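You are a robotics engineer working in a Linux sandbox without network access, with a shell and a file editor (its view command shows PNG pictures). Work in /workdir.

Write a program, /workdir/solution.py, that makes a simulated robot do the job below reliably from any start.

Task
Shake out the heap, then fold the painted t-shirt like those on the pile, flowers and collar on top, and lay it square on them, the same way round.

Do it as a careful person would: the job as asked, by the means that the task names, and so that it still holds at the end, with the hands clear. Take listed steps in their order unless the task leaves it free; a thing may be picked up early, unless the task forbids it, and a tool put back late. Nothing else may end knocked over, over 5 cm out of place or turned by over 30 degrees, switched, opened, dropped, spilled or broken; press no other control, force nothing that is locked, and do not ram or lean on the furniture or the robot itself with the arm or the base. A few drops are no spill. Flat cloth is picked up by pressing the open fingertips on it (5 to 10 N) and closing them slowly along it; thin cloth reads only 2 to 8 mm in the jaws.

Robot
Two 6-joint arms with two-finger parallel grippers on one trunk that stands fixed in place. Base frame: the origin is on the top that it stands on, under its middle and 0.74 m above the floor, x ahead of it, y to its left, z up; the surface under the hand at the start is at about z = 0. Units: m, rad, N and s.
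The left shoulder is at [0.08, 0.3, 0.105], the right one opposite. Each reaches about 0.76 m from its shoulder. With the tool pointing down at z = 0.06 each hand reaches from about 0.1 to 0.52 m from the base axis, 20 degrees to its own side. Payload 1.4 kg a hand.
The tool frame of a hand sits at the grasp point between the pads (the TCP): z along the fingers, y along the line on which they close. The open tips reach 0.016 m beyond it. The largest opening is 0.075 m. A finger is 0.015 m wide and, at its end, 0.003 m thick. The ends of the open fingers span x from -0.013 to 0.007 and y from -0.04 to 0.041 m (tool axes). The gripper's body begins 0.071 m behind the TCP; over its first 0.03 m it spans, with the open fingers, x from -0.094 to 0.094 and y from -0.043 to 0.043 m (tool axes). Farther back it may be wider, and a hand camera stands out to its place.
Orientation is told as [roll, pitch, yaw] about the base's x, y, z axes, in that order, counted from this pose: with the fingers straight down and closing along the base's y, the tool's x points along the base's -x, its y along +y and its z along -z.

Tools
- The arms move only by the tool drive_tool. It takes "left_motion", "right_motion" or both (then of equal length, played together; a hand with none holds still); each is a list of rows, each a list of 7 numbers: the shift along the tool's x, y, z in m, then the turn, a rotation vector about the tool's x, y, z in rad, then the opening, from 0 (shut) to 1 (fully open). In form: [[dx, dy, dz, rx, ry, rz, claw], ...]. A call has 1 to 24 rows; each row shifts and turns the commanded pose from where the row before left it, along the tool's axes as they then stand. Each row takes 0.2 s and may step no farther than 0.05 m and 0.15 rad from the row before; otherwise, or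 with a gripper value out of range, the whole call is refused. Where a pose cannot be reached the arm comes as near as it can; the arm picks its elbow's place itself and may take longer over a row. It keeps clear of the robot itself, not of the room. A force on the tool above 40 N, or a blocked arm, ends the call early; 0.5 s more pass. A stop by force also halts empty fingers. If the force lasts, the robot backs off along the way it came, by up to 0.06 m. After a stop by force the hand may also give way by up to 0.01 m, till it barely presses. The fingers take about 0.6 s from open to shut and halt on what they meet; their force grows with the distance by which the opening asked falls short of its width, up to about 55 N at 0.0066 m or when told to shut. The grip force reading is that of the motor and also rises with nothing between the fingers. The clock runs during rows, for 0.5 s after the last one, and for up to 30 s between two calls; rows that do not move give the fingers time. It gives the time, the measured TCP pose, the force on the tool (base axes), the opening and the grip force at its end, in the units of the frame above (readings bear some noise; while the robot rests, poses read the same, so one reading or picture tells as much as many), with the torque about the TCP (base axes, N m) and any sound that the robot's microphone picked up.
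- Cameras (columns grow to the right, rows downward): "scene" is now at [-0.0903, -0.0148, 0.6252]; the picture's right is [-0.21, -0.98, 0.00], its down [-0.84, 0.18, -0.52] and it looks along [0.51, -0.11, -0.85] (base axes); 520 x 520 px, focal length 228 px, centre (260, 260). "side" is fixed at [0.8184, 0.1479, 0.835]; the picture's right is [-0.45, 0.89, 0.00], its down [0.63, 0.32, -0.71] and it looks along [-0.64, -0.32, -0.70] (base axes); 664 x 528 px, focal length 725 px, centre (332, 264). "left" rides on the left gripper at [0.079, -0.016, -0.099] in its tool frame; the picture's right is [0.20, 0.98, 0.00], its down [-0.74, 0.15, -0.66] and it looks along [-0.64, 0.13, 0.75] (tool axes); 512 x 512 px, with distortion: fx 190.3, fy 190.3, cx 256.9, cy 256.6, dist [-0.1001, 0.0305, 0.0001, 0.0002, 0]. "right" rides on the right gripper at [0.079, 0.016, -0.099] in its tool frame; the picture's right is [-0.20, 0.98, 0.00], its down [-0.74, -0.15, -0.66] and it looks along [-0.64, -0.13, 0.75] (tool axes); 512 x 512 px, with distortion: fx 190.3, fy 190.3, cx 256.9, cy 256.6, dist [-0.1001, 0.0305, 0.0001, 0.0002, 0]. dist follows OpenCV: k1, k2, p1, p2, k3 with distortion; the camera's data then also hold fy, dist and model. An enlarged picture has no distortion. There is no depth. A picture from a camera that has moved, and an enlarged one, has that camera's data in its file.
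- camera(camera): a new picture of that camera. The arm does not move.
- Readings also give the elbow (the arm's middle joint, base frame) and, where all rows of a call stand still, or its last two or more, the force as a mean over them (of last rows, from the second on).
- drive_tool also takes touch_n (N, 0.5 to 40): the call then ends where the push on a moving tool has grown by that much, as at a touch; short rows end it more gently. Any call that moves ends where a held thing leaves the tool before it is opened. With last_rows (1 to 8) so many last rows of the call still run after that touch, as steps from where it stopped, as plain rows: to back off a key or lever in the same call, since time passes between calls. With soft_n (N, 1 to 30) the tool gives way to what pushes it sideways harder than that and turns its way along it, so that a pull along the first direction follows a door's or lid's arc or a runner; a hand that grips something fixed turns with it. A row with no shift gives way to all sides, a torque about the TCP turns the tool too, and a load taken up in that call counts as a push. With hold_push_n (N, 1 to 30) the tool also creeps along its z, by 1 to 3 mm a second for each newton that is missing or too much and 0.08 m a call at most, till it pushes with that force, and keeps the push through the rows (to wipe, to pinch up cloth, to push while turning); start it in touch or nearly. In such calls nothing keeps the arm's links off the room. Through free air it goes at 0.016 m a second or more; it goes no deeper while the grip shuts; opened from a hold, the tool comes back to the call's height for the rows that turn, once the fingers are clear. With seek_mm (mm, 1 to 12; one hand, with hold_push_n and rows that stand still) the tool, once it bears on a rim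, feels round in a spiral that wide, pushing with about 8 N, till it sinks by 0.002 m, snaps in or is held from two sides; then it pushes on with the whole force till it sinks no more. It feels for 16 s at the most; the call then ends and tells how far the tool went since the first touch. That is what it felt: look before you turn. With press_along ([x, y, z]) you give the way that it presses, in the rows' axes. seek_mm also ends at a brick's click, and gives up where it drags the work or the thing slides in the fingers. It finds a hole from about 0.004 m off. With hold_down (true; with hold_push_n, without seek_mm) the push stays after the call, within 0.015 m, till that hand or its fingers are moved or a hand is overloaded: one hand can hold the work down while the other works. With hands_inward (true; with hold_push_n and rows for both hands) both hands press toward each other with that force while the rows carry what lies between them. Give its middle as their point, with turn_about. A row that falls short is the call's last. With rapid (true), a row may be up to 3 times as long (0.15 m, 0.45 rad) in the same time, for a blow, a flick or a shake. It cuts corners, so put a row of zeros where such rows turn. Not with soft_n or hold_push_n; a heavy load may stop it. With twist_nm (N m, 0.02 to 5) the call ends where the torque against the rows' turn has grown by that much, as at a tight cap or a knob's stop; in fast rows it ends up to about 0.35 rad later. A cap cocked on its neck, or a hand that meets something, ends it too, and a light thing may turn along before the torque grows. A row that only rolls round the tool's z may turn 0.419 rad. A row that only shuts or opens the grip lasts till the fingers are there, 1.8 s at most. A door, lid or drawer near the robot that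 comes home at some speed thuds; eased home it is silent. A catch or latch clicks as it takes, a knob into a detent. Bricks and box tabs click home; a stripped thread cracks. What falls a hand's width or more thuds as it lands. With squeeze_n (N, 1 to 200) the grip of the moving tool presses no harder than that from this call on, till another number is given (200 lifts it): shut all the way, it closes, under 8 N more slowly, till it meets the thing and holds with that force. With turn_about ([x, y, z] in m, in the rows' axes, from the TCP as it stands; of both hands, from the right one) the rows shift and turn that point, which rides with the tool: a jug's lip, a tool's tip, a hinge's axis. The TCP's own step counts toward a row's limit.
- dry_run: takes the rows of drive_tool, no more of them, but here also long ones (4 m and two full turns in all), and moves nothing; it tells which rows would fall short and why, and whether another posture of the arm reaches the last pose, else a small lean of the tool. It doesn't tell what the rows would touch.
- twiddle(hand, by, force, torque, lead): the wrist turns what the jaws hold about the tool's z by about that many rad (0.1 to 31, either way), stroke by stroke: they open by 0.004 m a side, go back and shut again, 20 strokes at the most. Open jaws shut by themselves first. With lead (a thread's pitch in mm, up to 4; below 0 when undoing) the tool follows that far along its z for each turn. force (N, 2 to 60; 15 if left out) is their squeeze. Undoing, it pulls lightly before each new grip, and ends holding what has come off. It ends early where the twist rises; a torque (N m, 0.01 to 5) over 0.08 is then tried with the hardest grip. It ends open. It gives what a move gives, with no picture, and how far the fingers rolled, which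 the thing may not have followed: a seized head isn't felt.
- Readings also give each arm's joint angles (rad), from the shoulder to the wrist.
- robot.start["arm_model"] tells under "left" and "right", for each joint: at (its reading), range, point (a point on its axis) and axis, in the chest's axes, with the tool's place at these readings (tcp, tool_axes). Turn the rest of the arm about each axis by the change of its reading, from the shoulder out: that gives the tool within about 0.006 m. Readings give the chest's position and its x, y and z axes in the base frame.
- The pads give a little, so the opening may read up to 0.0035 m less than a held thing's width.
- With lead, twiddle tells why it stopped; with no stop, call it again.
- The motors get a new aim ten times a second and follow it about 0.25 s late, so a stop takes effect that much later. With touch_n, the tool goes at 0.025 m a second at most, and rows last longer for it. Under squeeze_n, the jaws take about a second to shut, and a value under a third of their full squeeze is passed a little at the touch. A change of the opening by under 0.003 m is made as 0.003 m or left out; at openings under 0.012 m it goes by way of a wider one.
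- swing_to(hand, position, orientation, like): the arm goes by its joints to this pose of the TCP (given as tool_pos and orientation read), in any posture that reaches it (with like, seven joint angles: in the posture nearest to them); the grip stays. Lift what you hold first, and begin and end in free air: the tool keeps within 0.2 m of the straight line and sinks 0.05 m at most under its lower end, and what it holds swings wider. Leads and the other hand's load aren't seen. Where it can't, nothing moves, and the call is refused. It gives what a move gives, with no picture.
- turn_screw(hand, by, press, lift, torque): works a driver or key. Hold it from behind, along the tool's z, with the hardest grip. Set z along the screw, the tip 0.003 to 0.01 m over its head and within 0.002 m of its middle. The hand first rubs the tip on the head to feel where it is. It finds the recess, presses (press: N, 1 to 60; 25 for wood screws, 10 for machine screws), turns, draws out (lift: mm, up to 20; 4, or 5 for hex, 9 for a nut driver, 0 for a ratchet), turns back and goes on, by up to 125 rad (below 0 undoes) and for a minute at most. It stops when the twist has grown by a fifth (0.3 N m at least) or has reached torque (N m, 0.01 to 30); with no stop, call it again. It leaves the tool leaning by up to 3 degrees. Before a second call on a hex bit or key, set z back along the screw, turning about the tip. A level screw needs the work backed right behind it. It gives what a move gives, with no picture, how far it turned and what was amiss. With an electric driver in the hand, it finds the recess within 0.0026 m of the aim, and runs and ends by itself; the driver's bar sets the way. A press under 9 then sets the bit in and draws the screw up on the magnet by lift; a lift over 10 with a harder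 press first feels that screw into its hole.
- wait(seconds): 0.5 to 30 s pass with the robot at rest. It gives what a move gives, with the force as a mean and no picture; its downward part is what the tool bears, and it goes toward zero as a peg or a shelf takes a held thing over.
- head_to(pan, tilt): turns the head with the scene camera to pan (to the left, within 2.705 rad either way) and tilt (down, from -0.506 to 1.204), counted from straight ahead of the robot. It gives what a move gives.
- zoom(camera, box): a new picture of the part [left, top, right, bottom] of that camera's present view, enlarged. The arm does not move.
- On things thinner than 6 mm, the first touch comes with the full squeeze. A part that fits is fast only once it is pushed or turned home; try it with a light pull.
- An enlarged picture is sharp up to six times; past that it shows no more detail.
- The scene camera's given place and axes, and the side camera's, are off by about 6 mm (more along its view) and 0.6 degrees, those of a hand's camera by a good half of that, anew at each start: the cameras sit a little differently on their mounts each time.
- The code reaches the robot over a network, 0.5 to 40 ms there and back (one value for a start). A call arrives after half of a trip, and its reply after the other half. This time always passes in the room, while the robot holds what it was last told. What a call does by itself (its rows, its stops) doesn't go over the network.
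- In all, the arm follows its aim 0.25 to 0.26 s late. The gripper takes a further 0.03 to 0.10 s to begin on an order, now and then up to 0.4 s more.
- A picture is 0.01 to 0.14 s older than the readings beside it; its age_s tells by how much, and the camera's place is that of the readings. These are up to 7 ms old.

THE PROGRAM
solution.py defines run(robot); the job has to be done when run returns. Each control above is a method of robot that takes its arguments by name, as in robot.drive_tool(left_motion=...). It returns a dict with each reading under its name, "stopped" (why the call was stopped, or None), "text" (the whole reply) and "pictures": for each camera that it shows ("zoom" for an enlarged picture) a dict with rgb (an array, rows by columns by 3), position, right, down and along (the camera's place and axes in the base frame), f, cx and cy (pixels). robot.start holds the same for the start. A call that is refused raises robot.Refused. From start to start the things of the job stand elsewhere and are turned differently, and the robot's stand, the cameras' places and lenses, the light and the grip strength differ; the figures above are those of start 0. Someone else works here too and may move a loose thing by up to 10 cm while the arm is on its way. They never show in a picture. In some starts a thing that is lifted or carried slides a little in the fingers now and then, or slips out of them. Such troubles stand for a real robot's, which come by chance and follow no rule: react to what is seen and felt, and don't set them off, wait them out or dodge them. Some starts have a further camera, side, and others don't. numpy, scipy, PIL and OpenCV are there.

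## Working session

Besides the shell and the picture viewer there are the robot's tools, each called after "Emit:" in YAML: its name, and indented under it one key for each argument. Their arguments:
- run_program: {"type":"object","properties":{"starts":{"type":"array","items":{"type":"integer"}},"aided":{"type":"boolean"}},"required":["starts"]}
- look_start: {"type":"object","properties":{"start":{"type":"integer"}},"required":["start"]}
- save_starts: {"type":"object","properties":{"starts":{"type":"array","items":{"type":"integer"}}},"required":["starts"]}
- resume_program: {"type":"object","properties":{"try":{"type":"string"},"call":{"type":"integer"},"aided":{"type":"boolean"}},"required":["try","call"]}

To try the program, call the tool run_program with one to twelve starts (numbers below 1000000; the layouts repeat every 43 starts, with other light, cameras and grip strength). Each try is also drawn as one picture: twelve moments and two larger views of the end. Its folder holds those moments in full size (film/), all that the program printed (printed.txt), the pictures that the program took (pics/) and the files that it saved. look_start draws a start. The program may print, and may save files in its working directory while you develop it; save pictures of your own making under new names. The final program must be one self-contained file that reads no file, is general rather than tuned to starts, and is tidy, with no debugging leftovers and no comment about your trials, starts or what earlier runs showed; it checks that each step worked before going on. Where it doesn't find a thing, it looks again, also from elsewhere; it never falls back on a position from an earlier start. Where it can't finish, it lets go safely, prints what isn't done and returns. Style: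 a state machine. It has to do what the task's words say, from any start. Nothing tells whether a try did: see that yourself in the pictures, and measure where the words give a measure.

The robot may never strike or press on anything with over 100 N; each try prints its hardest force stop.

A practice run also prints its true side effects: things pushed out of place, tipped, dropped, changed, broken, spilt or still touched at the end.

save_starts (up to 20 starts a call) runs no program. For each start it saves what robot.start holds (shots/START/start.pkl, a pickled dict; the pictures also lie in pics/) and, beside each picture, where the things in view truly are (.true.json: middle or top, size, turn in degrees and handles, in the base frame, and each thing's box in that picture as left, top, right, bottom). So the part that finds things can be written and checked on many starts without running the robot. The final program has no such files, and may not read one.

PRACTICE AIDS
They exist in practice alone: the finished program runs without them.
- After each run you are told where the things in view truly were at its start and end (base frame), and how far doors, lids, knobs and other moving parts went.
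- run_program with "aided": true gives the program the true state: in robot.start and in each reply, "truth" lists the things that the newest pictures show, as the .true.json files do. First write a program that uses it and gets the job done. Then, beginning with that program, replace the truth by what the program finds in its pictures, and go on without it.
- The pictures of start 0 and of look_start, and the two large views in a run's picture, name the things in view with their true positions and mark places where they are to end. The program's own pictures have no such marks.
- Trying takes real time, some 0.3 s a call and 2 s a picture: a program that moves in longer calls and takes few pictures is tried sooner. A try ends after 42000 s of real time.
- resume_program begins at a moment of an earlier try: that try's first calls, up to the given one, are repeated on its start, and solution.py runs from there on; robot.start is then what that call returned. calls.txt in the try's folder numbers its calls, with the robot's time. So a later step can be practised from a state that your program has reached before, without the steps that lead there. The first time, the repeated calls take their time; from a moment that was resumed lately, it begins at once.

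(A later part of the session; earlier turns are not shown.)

View /workdir/dev/m.png

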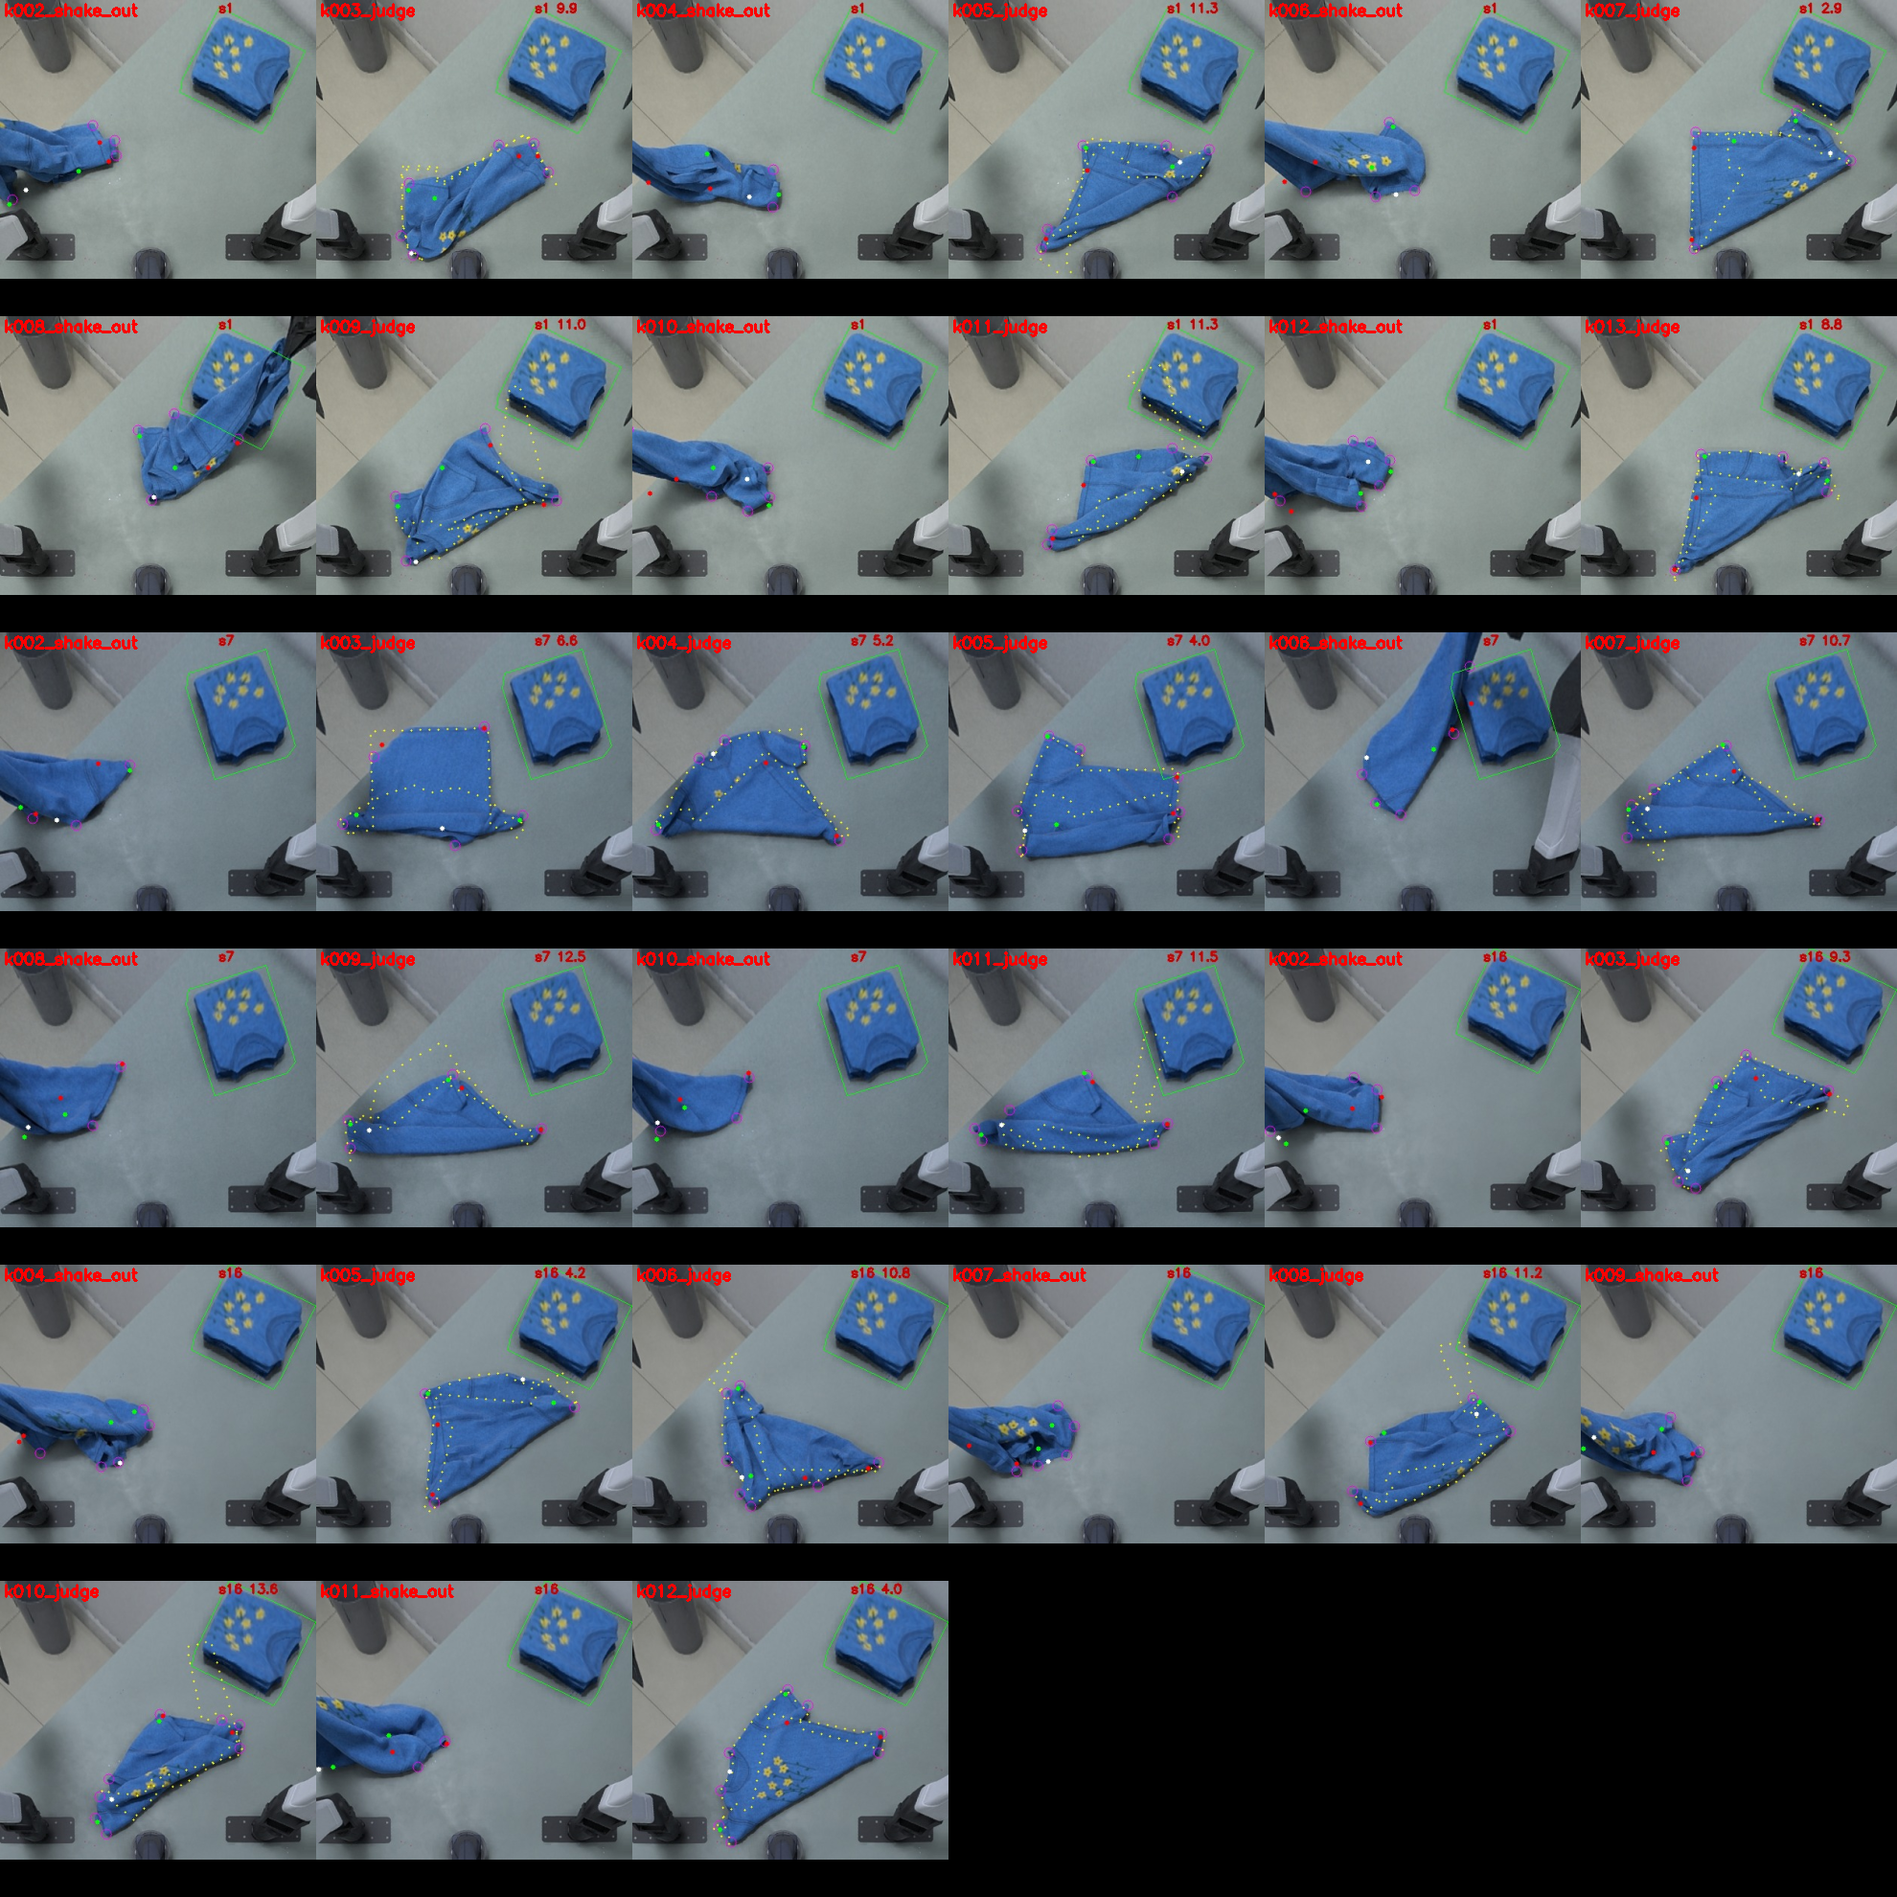

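```bash
cd /workdir/dev; wc -l p?.py; cat mk.sh; cat p5.py
```

```text
   257 p1.py
   479 p2.py
   401 p3.py
   447 p4.py
   393 p5.py
  1977 total
#!/bin/bash
cd /workdir/dev; cat p[0-9].py hook.py "$@" > ../solution.py; python3 -m py_compile ../solution.py && echo built


# ----------------------------------------------------------------- the job

class Job(Bench):
    """The state machine: each state is a method that gives the next one."""
    MOST_STEPS, MOST_SECONDS = 300, 39000
    WIDTH = 0.19
    SLEEVE = (0.2, -0.045)
    # The outline of the shirt once it is laid down by a corner of its hem (y below 0) and the cuff across from that.
    DIAGONAL = np.array([(0.02, 0.25), (0.02, 0.08), (0.02, -0.08), (0.02, -0.25), (0.11, -0.2), (0.21, -0.14), (0.3, -0.125),
                         (0.29, 0.0), (0.26, 0.09), (0.19, 0.17), (0.11, 0.22), (0.16, 0.08), (0.16, -0.07)])
    # Out, down and back over the fold: distance ahead and height of the shoulder and of the hem's corner, and their span.
    FLING = np.array([(0.12, 0.455, 0.12, 0.385, 0.394), (0.285, 0.43, 0.235, 0.38, 0.392), (0.265, 0.35, 0.22, 0.33, 0.395),
                      (0.08, 0.194, 0.07, 0.19, 0.4), (-0.03, 0.107, -0.035, 0.11, 0.395), (-0.105, 0.044, -0.11, 0.045, 0.38),
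                      (-0.075, 0.049, -0.08, 0.05, 0.375), (-0.04, 0.02, -0.045, 0.02, 0.375)])

    def __init__(self, robot):
        super().__init__(robot)
        self.folds, self.collar, self.holds = 0, None, {}
        self.tried, self.known = [], False
        self.failed, self.undone = [], "the shirt is not folded"
        self.began, self.steps, self.stackings = time.monotonic(), 0, 0

    @property
    def spent(self):
        """The share of the steps or of the time that is used up."""
        return max(self.steps / self.MOST_STEPS, (time.monotonic() - self.began) / self.MOST_SECONDS)

    def run(self):
        """Go from state to state till the shirt lies neatly on the pile, or trying on makes no sense."""
        state = self.survey
        while state and self.spent < 1:
            self.steps += 1
            try:
                state = state()
            except Exception as trouble:
                print(f"{state.__name__}: {trouble}")
                self.failed.append(state)
                state = self.recover if self.failed.count(state) < 8 else None
        if self.undone:
            for last_step in (self.put_down, self.arms.park):
                with suppress(Setback, self.arms.robot.Refused):
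                    last_step()
            print("Not done:", self.undone)

    def rest_clear_of(self, points):
        for hand in HANDS:
            self.arms.find_rest(hand, self.eye, points)
        self.arms.park()

    def survey(self):
        """Take the arms out of the way, find the errors of arms and camera, and find the pile."""
        cloth = np.zeros(self.grid.shape, bool)
        for _ in range(3):
            cloth |= self.eye.view().cloth & (self.room.inside(self.grid.xy) > 0)
            self.rest_clear_of(at(self.grid.xy[morph(cloth, cv2.MORPH_DILATE, 12)][::150], 0.02))
        calibrate(self.arms, self.eye)
        self.pile = self.room.pile = Pile(self.eye, self.eye.view())
        self.rest_clear_of(self.pile.points())
        self.gauge = Gauge(self.eye, self.pile)
        return self.judge

    def recover(self):
        """Let go after a setback; a shirt that cannot be taken from the table may lie on the pile."""
        self.put_down()
        if not self.gauge:
            return self.search
        return self.inspect if self.failed[-1] == self.take_off or self.failed[-2:] == [self.take_corner] * 2 else self.judge

    def search(self):
        """Turn the head and move the arms, to see the table from elsewhere."""
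        self.failed.append(self.search)
        count = self.failed.count(self.search)
        if count > 4:
            return None
        self.eye.face(0.15 * count * (-1) ** count)
        hiding = [self.eye.onto_table(self.arms.balls(hand)[7:]) for hand in HANDS]
        self.rest_clear_of(np.vstack([at(np.vstack(hiding), 0), *([self.pile.points()] if self.pile else [])]))
        return self.judge if self.gauge else self.survey

    def judge(self):
        """Look how the shirt lies and choose what to do with it; the last fold begun may or may not have been made."""
        self.arms.park()
        try:
            self.sight = sight = self.look()
        except Setback:
            return self.search if self.inspect in self.failed else self.inspect
        area = self.grid.area(sight.mask)
        if self.pile.covered and area < 0.025 and self.inspect not in self.failed:
            return self.inspect
        self.lie = lie = Lie(sight)
        self.known = self.folds < 2 and lie.misfit < (0.01 if area > 0.085 else 0.0075)
        if self.folds >= 2:
            self.box = (Box, Packet)[self.folds - 2](self.eye.at_height(sight.rim, 0.011 * (self.folds - 1)), self.collar)
            self.collar = self.box.collar
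        choices = ((self.stack, self.folds == 3 and self.box.fits()),
                   (self.fold_half, self.folds == 2 and self.box.fits()),
                   (self.fold_side, self.folds in (1, 2) and lie.misfit < 0.0045 and lie.side_fold() is not None),
                   (self.spread, self.known))
        return self.first_of(*(state for state, fits in choices if fits), *[self.rehang] * int(self.known))

    def first_of(self, *states):
        """The first of the states that has not failed too often; else the shirt is shaken out anew."""
        return next((state for state in states if self.failed.count(state) < 3), self.take_corner)

    @property
    def hem_hand(self):
        """The hand on whose side the hem must lie for the folded shirt to face as those on the pile do."""
        return "right" if self.pile.axes[1, 1] < 0 else "left"

    @property
    def deeper(self):
        """How much farther from its edge the cloth is pinched after failures."""
        return 0.006 * min(len(self.failed), 2)

    def laid(self, folds=0):
        self.release(*HANDS)
        self.folds, self.failed = folds, []
        return self.judge

    # Shaking out: the lowest point of hanging cloth is one of its corners.

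    def pinch_corner(self, corners, hand):
        """Pinch the first of the corners that the hand can take, if any; a corner is a point and the way inward from it."""
        for point, inward in corners:
            choices = self.grips({hand: (point, across(inward))})
            grips, cost = min(choices, key=lambda choice: choice[1] + choice[0][hand].axes[:2, 0] @ inward)
            if cost < 5:
                self.tried.append(point[:2])
                self.holds[hand] = grips[hand].axes, inward
                self.pinch(grips)
                return True
        return False

    def take_first(self, *rounds):
        """Pinch a corner in the first round of corners and hands that allows it, with the hand that can best lay the shirt out."""
        self.folds, plans = 0, {hand: self.plan_trail(hand) for hand in HANDS}
        for corners, hands in rounds:
            for hand in sorted(hands, key=lambda hand: plans[hand][2] + self.room.hemmed_in[hand]):
                if self.pinch_corner(corners, hand):
                    self.trail = hand, *plans[hand][:2]
                    return self.shake_out
        raise Setback("no corner of the shirt is in reach")

    def take_corner(self):
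        """Pinch a corner of the shirt on the table: a far and sharp one, a new one, and if it can be told one that suits the hand."""
        sight, lie = self.sight, self.lie

        def rank(corner):
            return 2 * corner[2] - norm(corner[0] - sight.middle) + sum(norm(corner[0] - old) < 0.05 for old in self.tried[-3:])

        def free(name):
            spots = [spot for spot in np.array(lie.SPOTS[name]) * [[1, 1], [-1, 1]] if self.known and self.take_corner not in self.failed and lie.lies_free(spot)]
            return [corner for corner in corners if any(norm(lie.placed(lie.fit, spot[None])[0] - corner[0][:2]) < 0.06 for spot in spots)]

        corners = [(at(self.eye.at_height(point, 0.015) + (0.025 + self.deeper) * inward, 0), inward) for point, inward, _ in sorted(sight.corners, key=rank)]
        return self.take_first((free("hem"), [self.hem_hand]), (free("cuff"), [OTHER[self.hem_hand]]), (free("hem") + corners, HANDS),
                               ([(at(sight.middle, 0), heading(0.0))], HANDS))

    def take_off(self):
        """Pinch the shirt that lies amiss on the pile."""
        corners = sorted(self.verdict.holds(), key=lambda corner: sum(norm(corner[0][:2] - old) < 0.03 for old in self.tried[-3:]))
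        return self.take_first((corners, HANDS))

    def plan_trail(self, hand):
        """A way for one hand to lay the hanging shirt's tail where the other can pinch it; its site and cost."""
        way = np.linspace([0.08, 0.0, 0.53], [-0.37, 0.0, 0.2], 4)
        tail = np.array([[0.0, 0.0, 0.0], [-0.1, 0.07, 0.0], [-0.1, -0.07, 0.0], [-0.2, 0.06, 0.0], [-0.2, -0.06, 0.0], [-0.28, 0.0, 0.0]])
        site, cost = self.site({hand: way}, tail, np.arange(-50, 51, 10) - 90 * SIDE[hand], {OTHER[hand]: tail[:3]})
        return {hand: site(way)}, site, cost

    def shake_out(self):
        """Hang the shirt from one hand, shake it, lay its tail on the table and pinch that with the other."""
        hand, ways, site = self.trail
        self.undone = "the shirt is not folded"
        self.hoist(ways)
        self.shake(at(-heading(site.angle), 0), 3)
        self.arms.move(*self.along(ways, 0.07)[1:])
        self.check_hold()
        corners = sorted((corner for corner in self.look().corners if norm(corner[0] - site.origin) < 0.3),
                         key=lambda corner: 0.1 * corner[2] - corner[0] @ heading(site.angle))
        if not self.pinch_corner([(at(point + 0.02 * inward, 0), inward) for point, inward, _ in corners[:2]], OTHER[hand]):
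            raise Setback("the shirt's tail is out of reach")
        return self.lay_across

    def rehang(self):
        """Take a corner of the hem in the hand that is to hold it, and the cuff across from it in the other."""
        for side in (1, -1):
            spots = {self.hem_hand: self.spot("hem", -side), OTHER[self.hem_hand]: self.spot("cuff", side)}
            if all(spots.values()):
                grips, cost = self.grips(spots)[0]
                if cost < 5:
                    self.folds, self.holds = 0, {hand: (grips[hand].axes, -across(spots[hand][1])) for hand in HANDS}
                    self.pinch(grips)
                    return self.lay_across
        return self.take_corner

    def go_slung(self, ways):
        """Take the cloth that both hands hold to the first points of the ways; gives the goals along them."""
        goals, _ = self.arms.attitudes(*self.slung({hand: self.arms.aim(hand) for hand in HANDS}, self.holds, ways))
        self.arms.move(*through(goals[:3], 0.07))
        self.check_hold()
        return goals[2:]

    def lay_across(self):
        """Hang the shirt taut between both hands, shake it and lay it down."""
        def level(span):
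            return {hand: np.array([[0.0, SIDE[hand] * span / 2, 0.14]]) for hand in HANDS}

        site, _ = self.site(level(0.5), [(x, y, 0) for x in (-0.08, 0.08) for y in (-0.2, 0, 0.2)], np.arange(-40, 41, 10), {})
        span = float(np.clip(norm(self.arms.pose("left")[0] - self.arms.pose("right")[0]), 0.3, 0.42))
        span += self.tauten(self.go_slung(site.ways(level(span)))[0], 0.5, 0.06)
        height = np.interp(span, [0.35, 0.47], [0.47, 0.35])
        hem_hand = self.hem_hand
        ways = {hand: np.linspace([height - 0.02, SIDE[hand] * span / 2, height], [0.0, SIDE[hand] * span / 2, 0.04 + 0.03 * (hand != hem_hand)], 4)
                for hand in HANDS}
        later = {hem_hand: ways[hem_hand][-1] * [0, 1, 0] - [[0, 0, 0], [0.02, 0, 0]], OTHER[hem_hand]: np.array([[0.28, 0.0, 0.0]])}
        site, _ = self.site(ways, at(self.DIAGONAL * [1, -SIDE[hem_hand]], 0), np.arange(-80, 81, 4), later)
        goals = self.go_slung(site.ways(ways))
        self.shake(at(-heading(site.angle), 0), 2)
        self.arms.move(*through(goals[1:], 0.06))
        self.check_hold()
        self.tried += [point[:2] for point, _, _ in goals[-1].values()]
        return self.laid()

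    # Spreading and folding

    def spot(self, name, side):
        """Where and how to pinch a point of the pattern, or None if it does not lie free."""
        lie, sight = self.lie, self.sight
        own = np.array(lie.SPOTS[name]) * [side, 1]
        if not lie.lies_free(own):
            return None
        point, inner = lie.placed(lie.fit, np.array([own, own + 0.01 * np.array(lie.INWARD[name]) * [side, 1]]))
        if name == "shoulder":
            inward = unit(inner - point)
            return at(sight.rim[norm(sight.rim - point).argmin()] + (0.016 + self.deeper) * inward, 0), across(inward)
        tip, inward, _ = min(sight.corners, key=lambda corner: norm(corner[0] - point))
        return (at(tip + (0.02 + self.deeper) * inward, 0), across(inward)) if norm(tip - point) < 0.05 else None

    def spread(self):
        """Hang the shirt by one side and fling it down; if it comes to lie on its face, fold that side over too."""
        lie, hem_hand, options = self.lie, self.hem_hand, []
        for side in (1, -1):
            spots = self.spot("hem", side), self.spot("shoulder", side)
            if not all(spots):
                continue
            inward = np.diff(lie.placed(lie.fit, np.array([[0.08 * side, -0.1], [0.07 * side, -0.1]])), axis=0)[0]
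            doubled = lie.turned_over(np.array([0.24 * side, -0.1])) != lie.turned_over(np.array([0.08 * side, -0.1]))
            choices = self.grips({hem_hand: spots[0], OTHER[hem_hand]: spots[1]})
            grips, cost = choices[0]
            edge = unit((grips["left"].point - grips["right"].point)[:2])
            flips = across(inward) @ edge < 0 and not doubled
            if cost < 6:
                options.append((0.3 * cost - 1.5 * flips + doubled, choices, edge, flips))
        if not options:
            return self.first_of(self.rehang)
        _, choices, edge, flips = min(options, key=lambda option: option[0])
        ways, site = self.plan_spread(hem_hand)
        _, grips, goals = self.best_course(choices, lambda grips: self.slung(
            {hand: (point + 0.025 * UP, axes) for hand, (point, axes) in grips.items()},
            {hand: (grip.axes, -SIDE[hand] * edge) for hand, grip in grips.items()}, ways))
        self.folds = 0
        self.pinch(grips)
        self.arms.move(*through(goals[:2], 0.07))
        goals, extra = goals[2:], self.tauten(goals[2], 0.42, 0.02)
        self.shake(at(heading(site.angle), 0), 1)
        chest = np.mgrid[-0.08:0.08:0.008, -0.08:0.08:0.008].reshape(2, -1).T
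        hem, top = ways[hem_hand][0], ways[OTHER[hem_hand]][0]
        folding = flips and self.eye.sees_flowers(top + (chest[:, :1] + 0.11) * unit(hem - top) + (chest[:, 1:] - 0.15) * UP)
        courses = [self.widened(goals, share * extra) for share in (1, 0.5, 0)]
        self.arms.move_best([*through(each[1:-3], 0.13), *through(each[-3:-2], 0.06)] for each in courses)
        if folding:
            self.arms.move_best(through(each[-2:]) for each in courses)
        self.check_hold()
        return self.laid(int(folding))

    def plan_spread(self, hem_hand):
        """The hands' ways out, down and back over the fold, at a site that also suits the later folds."""
        top = -SIDE[hem_hand]
        top_x, top_z, hem_x, hem_z, span = self.FLING.T
        ways = {hem_hand: np.c_[hem_x, (-0.014 - span / 2) * top, hem_z], OTHER[hem_hand]: np.c_[top_x, (span / 2 - 0.014) * top, top_z]}
        cloth = np.array([(-0.1, 0.2), (-0.1, 0), (-0.1, -0.215), (0.03, -0.215), (0.16, -0.215), (0.16, -0.14), (0.16, -0.07),
                          (0.16, 0.0), (0.2, 0.04), (0.24, 0.11), (0.15, 0.18), (0.03, 0.215), (-0.08, -0.29), (0.08, -0.29)]) * [1, top]
        ends = [[0.0, 0.21 * top, 0.0], [0.0, -0.245 * top, 0.0]]
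        later = {hem_hand: np.array([[0.14, -0.175 * top, 0], *ends]), OTHER[hem_hand]: np.array([[0.195, 0.14 * top, 0], *ends])}

        haul = Haul(self)

        def trouble(site):
            def pinching(x, y, closing, slack):
                spots = [(site([side * x, y * top, 0]), spun(np.array([side * closing, top]), site.angle)) for side in (1, -1)]
                return np.minimum(*[self.rough_costs(each, slack) for each in self.either_way(*spots)])

            folded = at(site([0.0, -0.155 * top, 0.0]), site.angle + np.pi * (top > 0))
            return 0.5 * (pinching(0.065, 0.18, 0.0, 0.9) + pinching(0.066, -0.265, 0.0, 3.0) + pinching(0.07, -0.055, 0.0, 0.9) + haul.trouble(folded))

        site, _ = self.site(ways, at(cloth, 0), np.arange(-60, 91, 5), later, trouble)
        return site.ways(ways), site

    def within(self, point, height, inset=0.021, spread=0.0):
        """The nearest place at which fingertips, spread to both sides, stand so far within the shirt, whose edge lies at a height."""
        depth = self.grid.depth(self.grid.fill(self.eye.at_height(self.sight.rim, height)))
        places = self.grid.xy[depth >= inset]
        places = places[self.grid.sample(depth, [places + spread, places - spread]).min(0) >= inset]
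        return at(places[norm(places - point[:2]).argmin()], 0)

    def fold_side(self):
        """Fold the second side over by its hem and its sleeve, a little farther at the hem, which is to lie hidden."""
        lie = self.lie
        side, outward = -lie.side_fold(), -heading(lie.fit[3])
        shirt, self.collar = Site(lie.fit[:2], lie.fit[2]), side * across(outward)
        line = 0.75 * self.WIDTH + (outward @ lie.unfolded(np.array([0.0, -0.1])) - lie.fit[4]) / 2
        hem, sleeve = (self.within(shirt([x * side, y, 0]), 0.003) for x, y in ((0.18, -0.44), self.SLEEVE))

        def target(point):
            along = (point - (hem + sleeve) / 2)[:2] @ self.collar
            return point + at(2 * (line - 0.009 + 0.04 * along - point[:2] @ outward) * outward + 0.04 * along * self.collar, 0)

        self.folds = 2
        self.fold(self.grips(*self.either_way((hem, outward), (sleeve, outward)), slack=0.9), target, 0.036)
        return self.judge

    def fold_half(self):
        """Fold the collar down over the hem by the shoulders, with the flaps that lie on them.

        Cloth beyond the fingers would stay curled back, so they pinch as near the corners as both their tips allow.
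        """
        box, frame = self.box, self.box.frame
        level, line = box.length - 0.04 - self.deeper, box.length - 0.032 - self.pile.size[1]

        def cornered(grip):
            edge = frame([np.sign(frame.own(grip.point)[0]) * box.width, level, 0])
            return Grip(self.within(edge, 0.012, 0.009 + self.deeper / 2, self.JAW / 2 * grip.axes[:2, 1]), grip.axes)

        def target(point):
            x, y = frame.own(point)
            return frame([1.06 * x, 2 * line - y, 0.01])

        spots = [(self.within(frame([side * box.width, level, 0]), 0.012), spun(self.collar, np.array(0.25 * side))) for side in (-1, 1)]
        choices = self.grips(*self.either_way(*spots), slack=0.9)
        self.fold([({hand: cornered(grip) for hand, grip in grips.items()}, cost) for grips, cost in choices], target, 0.055, 0.9)
        self.folds, self.collar = 3, -self.collar
        return self.judge

    def stack(self):
        """Draw the folded shirt by the ends of its fold onto the pile, or first to where the hands can change sides.

        The hands lean a little, so that the lower layers do not slip away under their outer fingers.
        """
        box, haul, length = self.box, Haul(self), self.pile.size[1] / 2
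        frame = Site(box.frame([0, length - box.length, 0])[:2], box.frame.angle)
        scoop = Rotation.from_rotvec(-0.06 * at(across(self.collar), 0)).as_matrix()

        def scooping(side):
            spots = {hand: (frame([side * SIDE[hand] * (box.width - 0.022), 0.019 + self.deeper / 2 - length, 0]), -self.collar) for hand in HANDS}
            return [({hand: Grip(point, scoop @ axes) for hand, (point, axes) in grips.items()}, cost) for grips, cost in self.grips(spots, slack=0.8)]

        def course(grips):
            ways, poses, heights = {}, route.poses, route.heights
            for hand, grip in grips.items():
                held = at(frame.own(self.anchor(grip, self.collar)), 0) * [1.04, 1, 1] - [0, 0.024, 0]
                ways[hand] = np.vstack([at(grip.point, heights[0]), self.pile.over(haul.tips(hand, at(Site(poses[1:, :2], poses[1:, 2])(held), heights[1:])))])
            return ways, {hand: turn(2, poses[:, 2] - poses[0, 2]) @ grip.axes for hand, grip in grips.items()}

        plans, choices = [], {side: scooping(side) for side in (1, -1)}
        for route in haul.routes(np.r_[frame.origin, frame.angle], {side: each[0][1] for side, each in choices.items()}):
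            if any(plan[0] < route.cost + 3 for plan in plans):
                break
            with suppress(Setback):
                cost, grips, goals = self.best_course(choices[route.side], course)
                plans.append((route.cost + cost / 2, route, grips, goals))
        if not plans:
            raise Setback("there is no way onto the pile")
        _, route, grips, goals = min(plans, key=lambda plan: plan[0])
        self.pinch(grips, 0.001 if self.failed.count(self.stack) > 1 else 0.003)
        for move, part in ((self.arms.move, goals[:-3]), (self.arms.move_true, goals[-3:-2]), (self.arms.move_true, goals[-2:])):
            if part:
                self.check_hold()
                move(*through(part))
        self.collar = across(heading(route.poses[-1, 2]))
        self.release(*HANDS)
        self.stackings += route.ends_on_pile
        return self.inspect if route.ends_on_pile else self.judge

    def inspect(self):
        """Measure the shirt on the pile, at first with a margin for the gauge's error; unless it lies neatly, begin again while there is time."""
        self.arms.park()
        self.verdict = Verdict(self.pile, *self.gauge.measure())
        flaws = self.verdict.flaws(np.interp(self.stackings, [1, 3], [1.0, 1.15]))
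        self.undone = flaws and "the shirt is on the pile, but " + ", ".join(flaws)
        return self.take_off if flaws and self.spent < 0.7 else None
```

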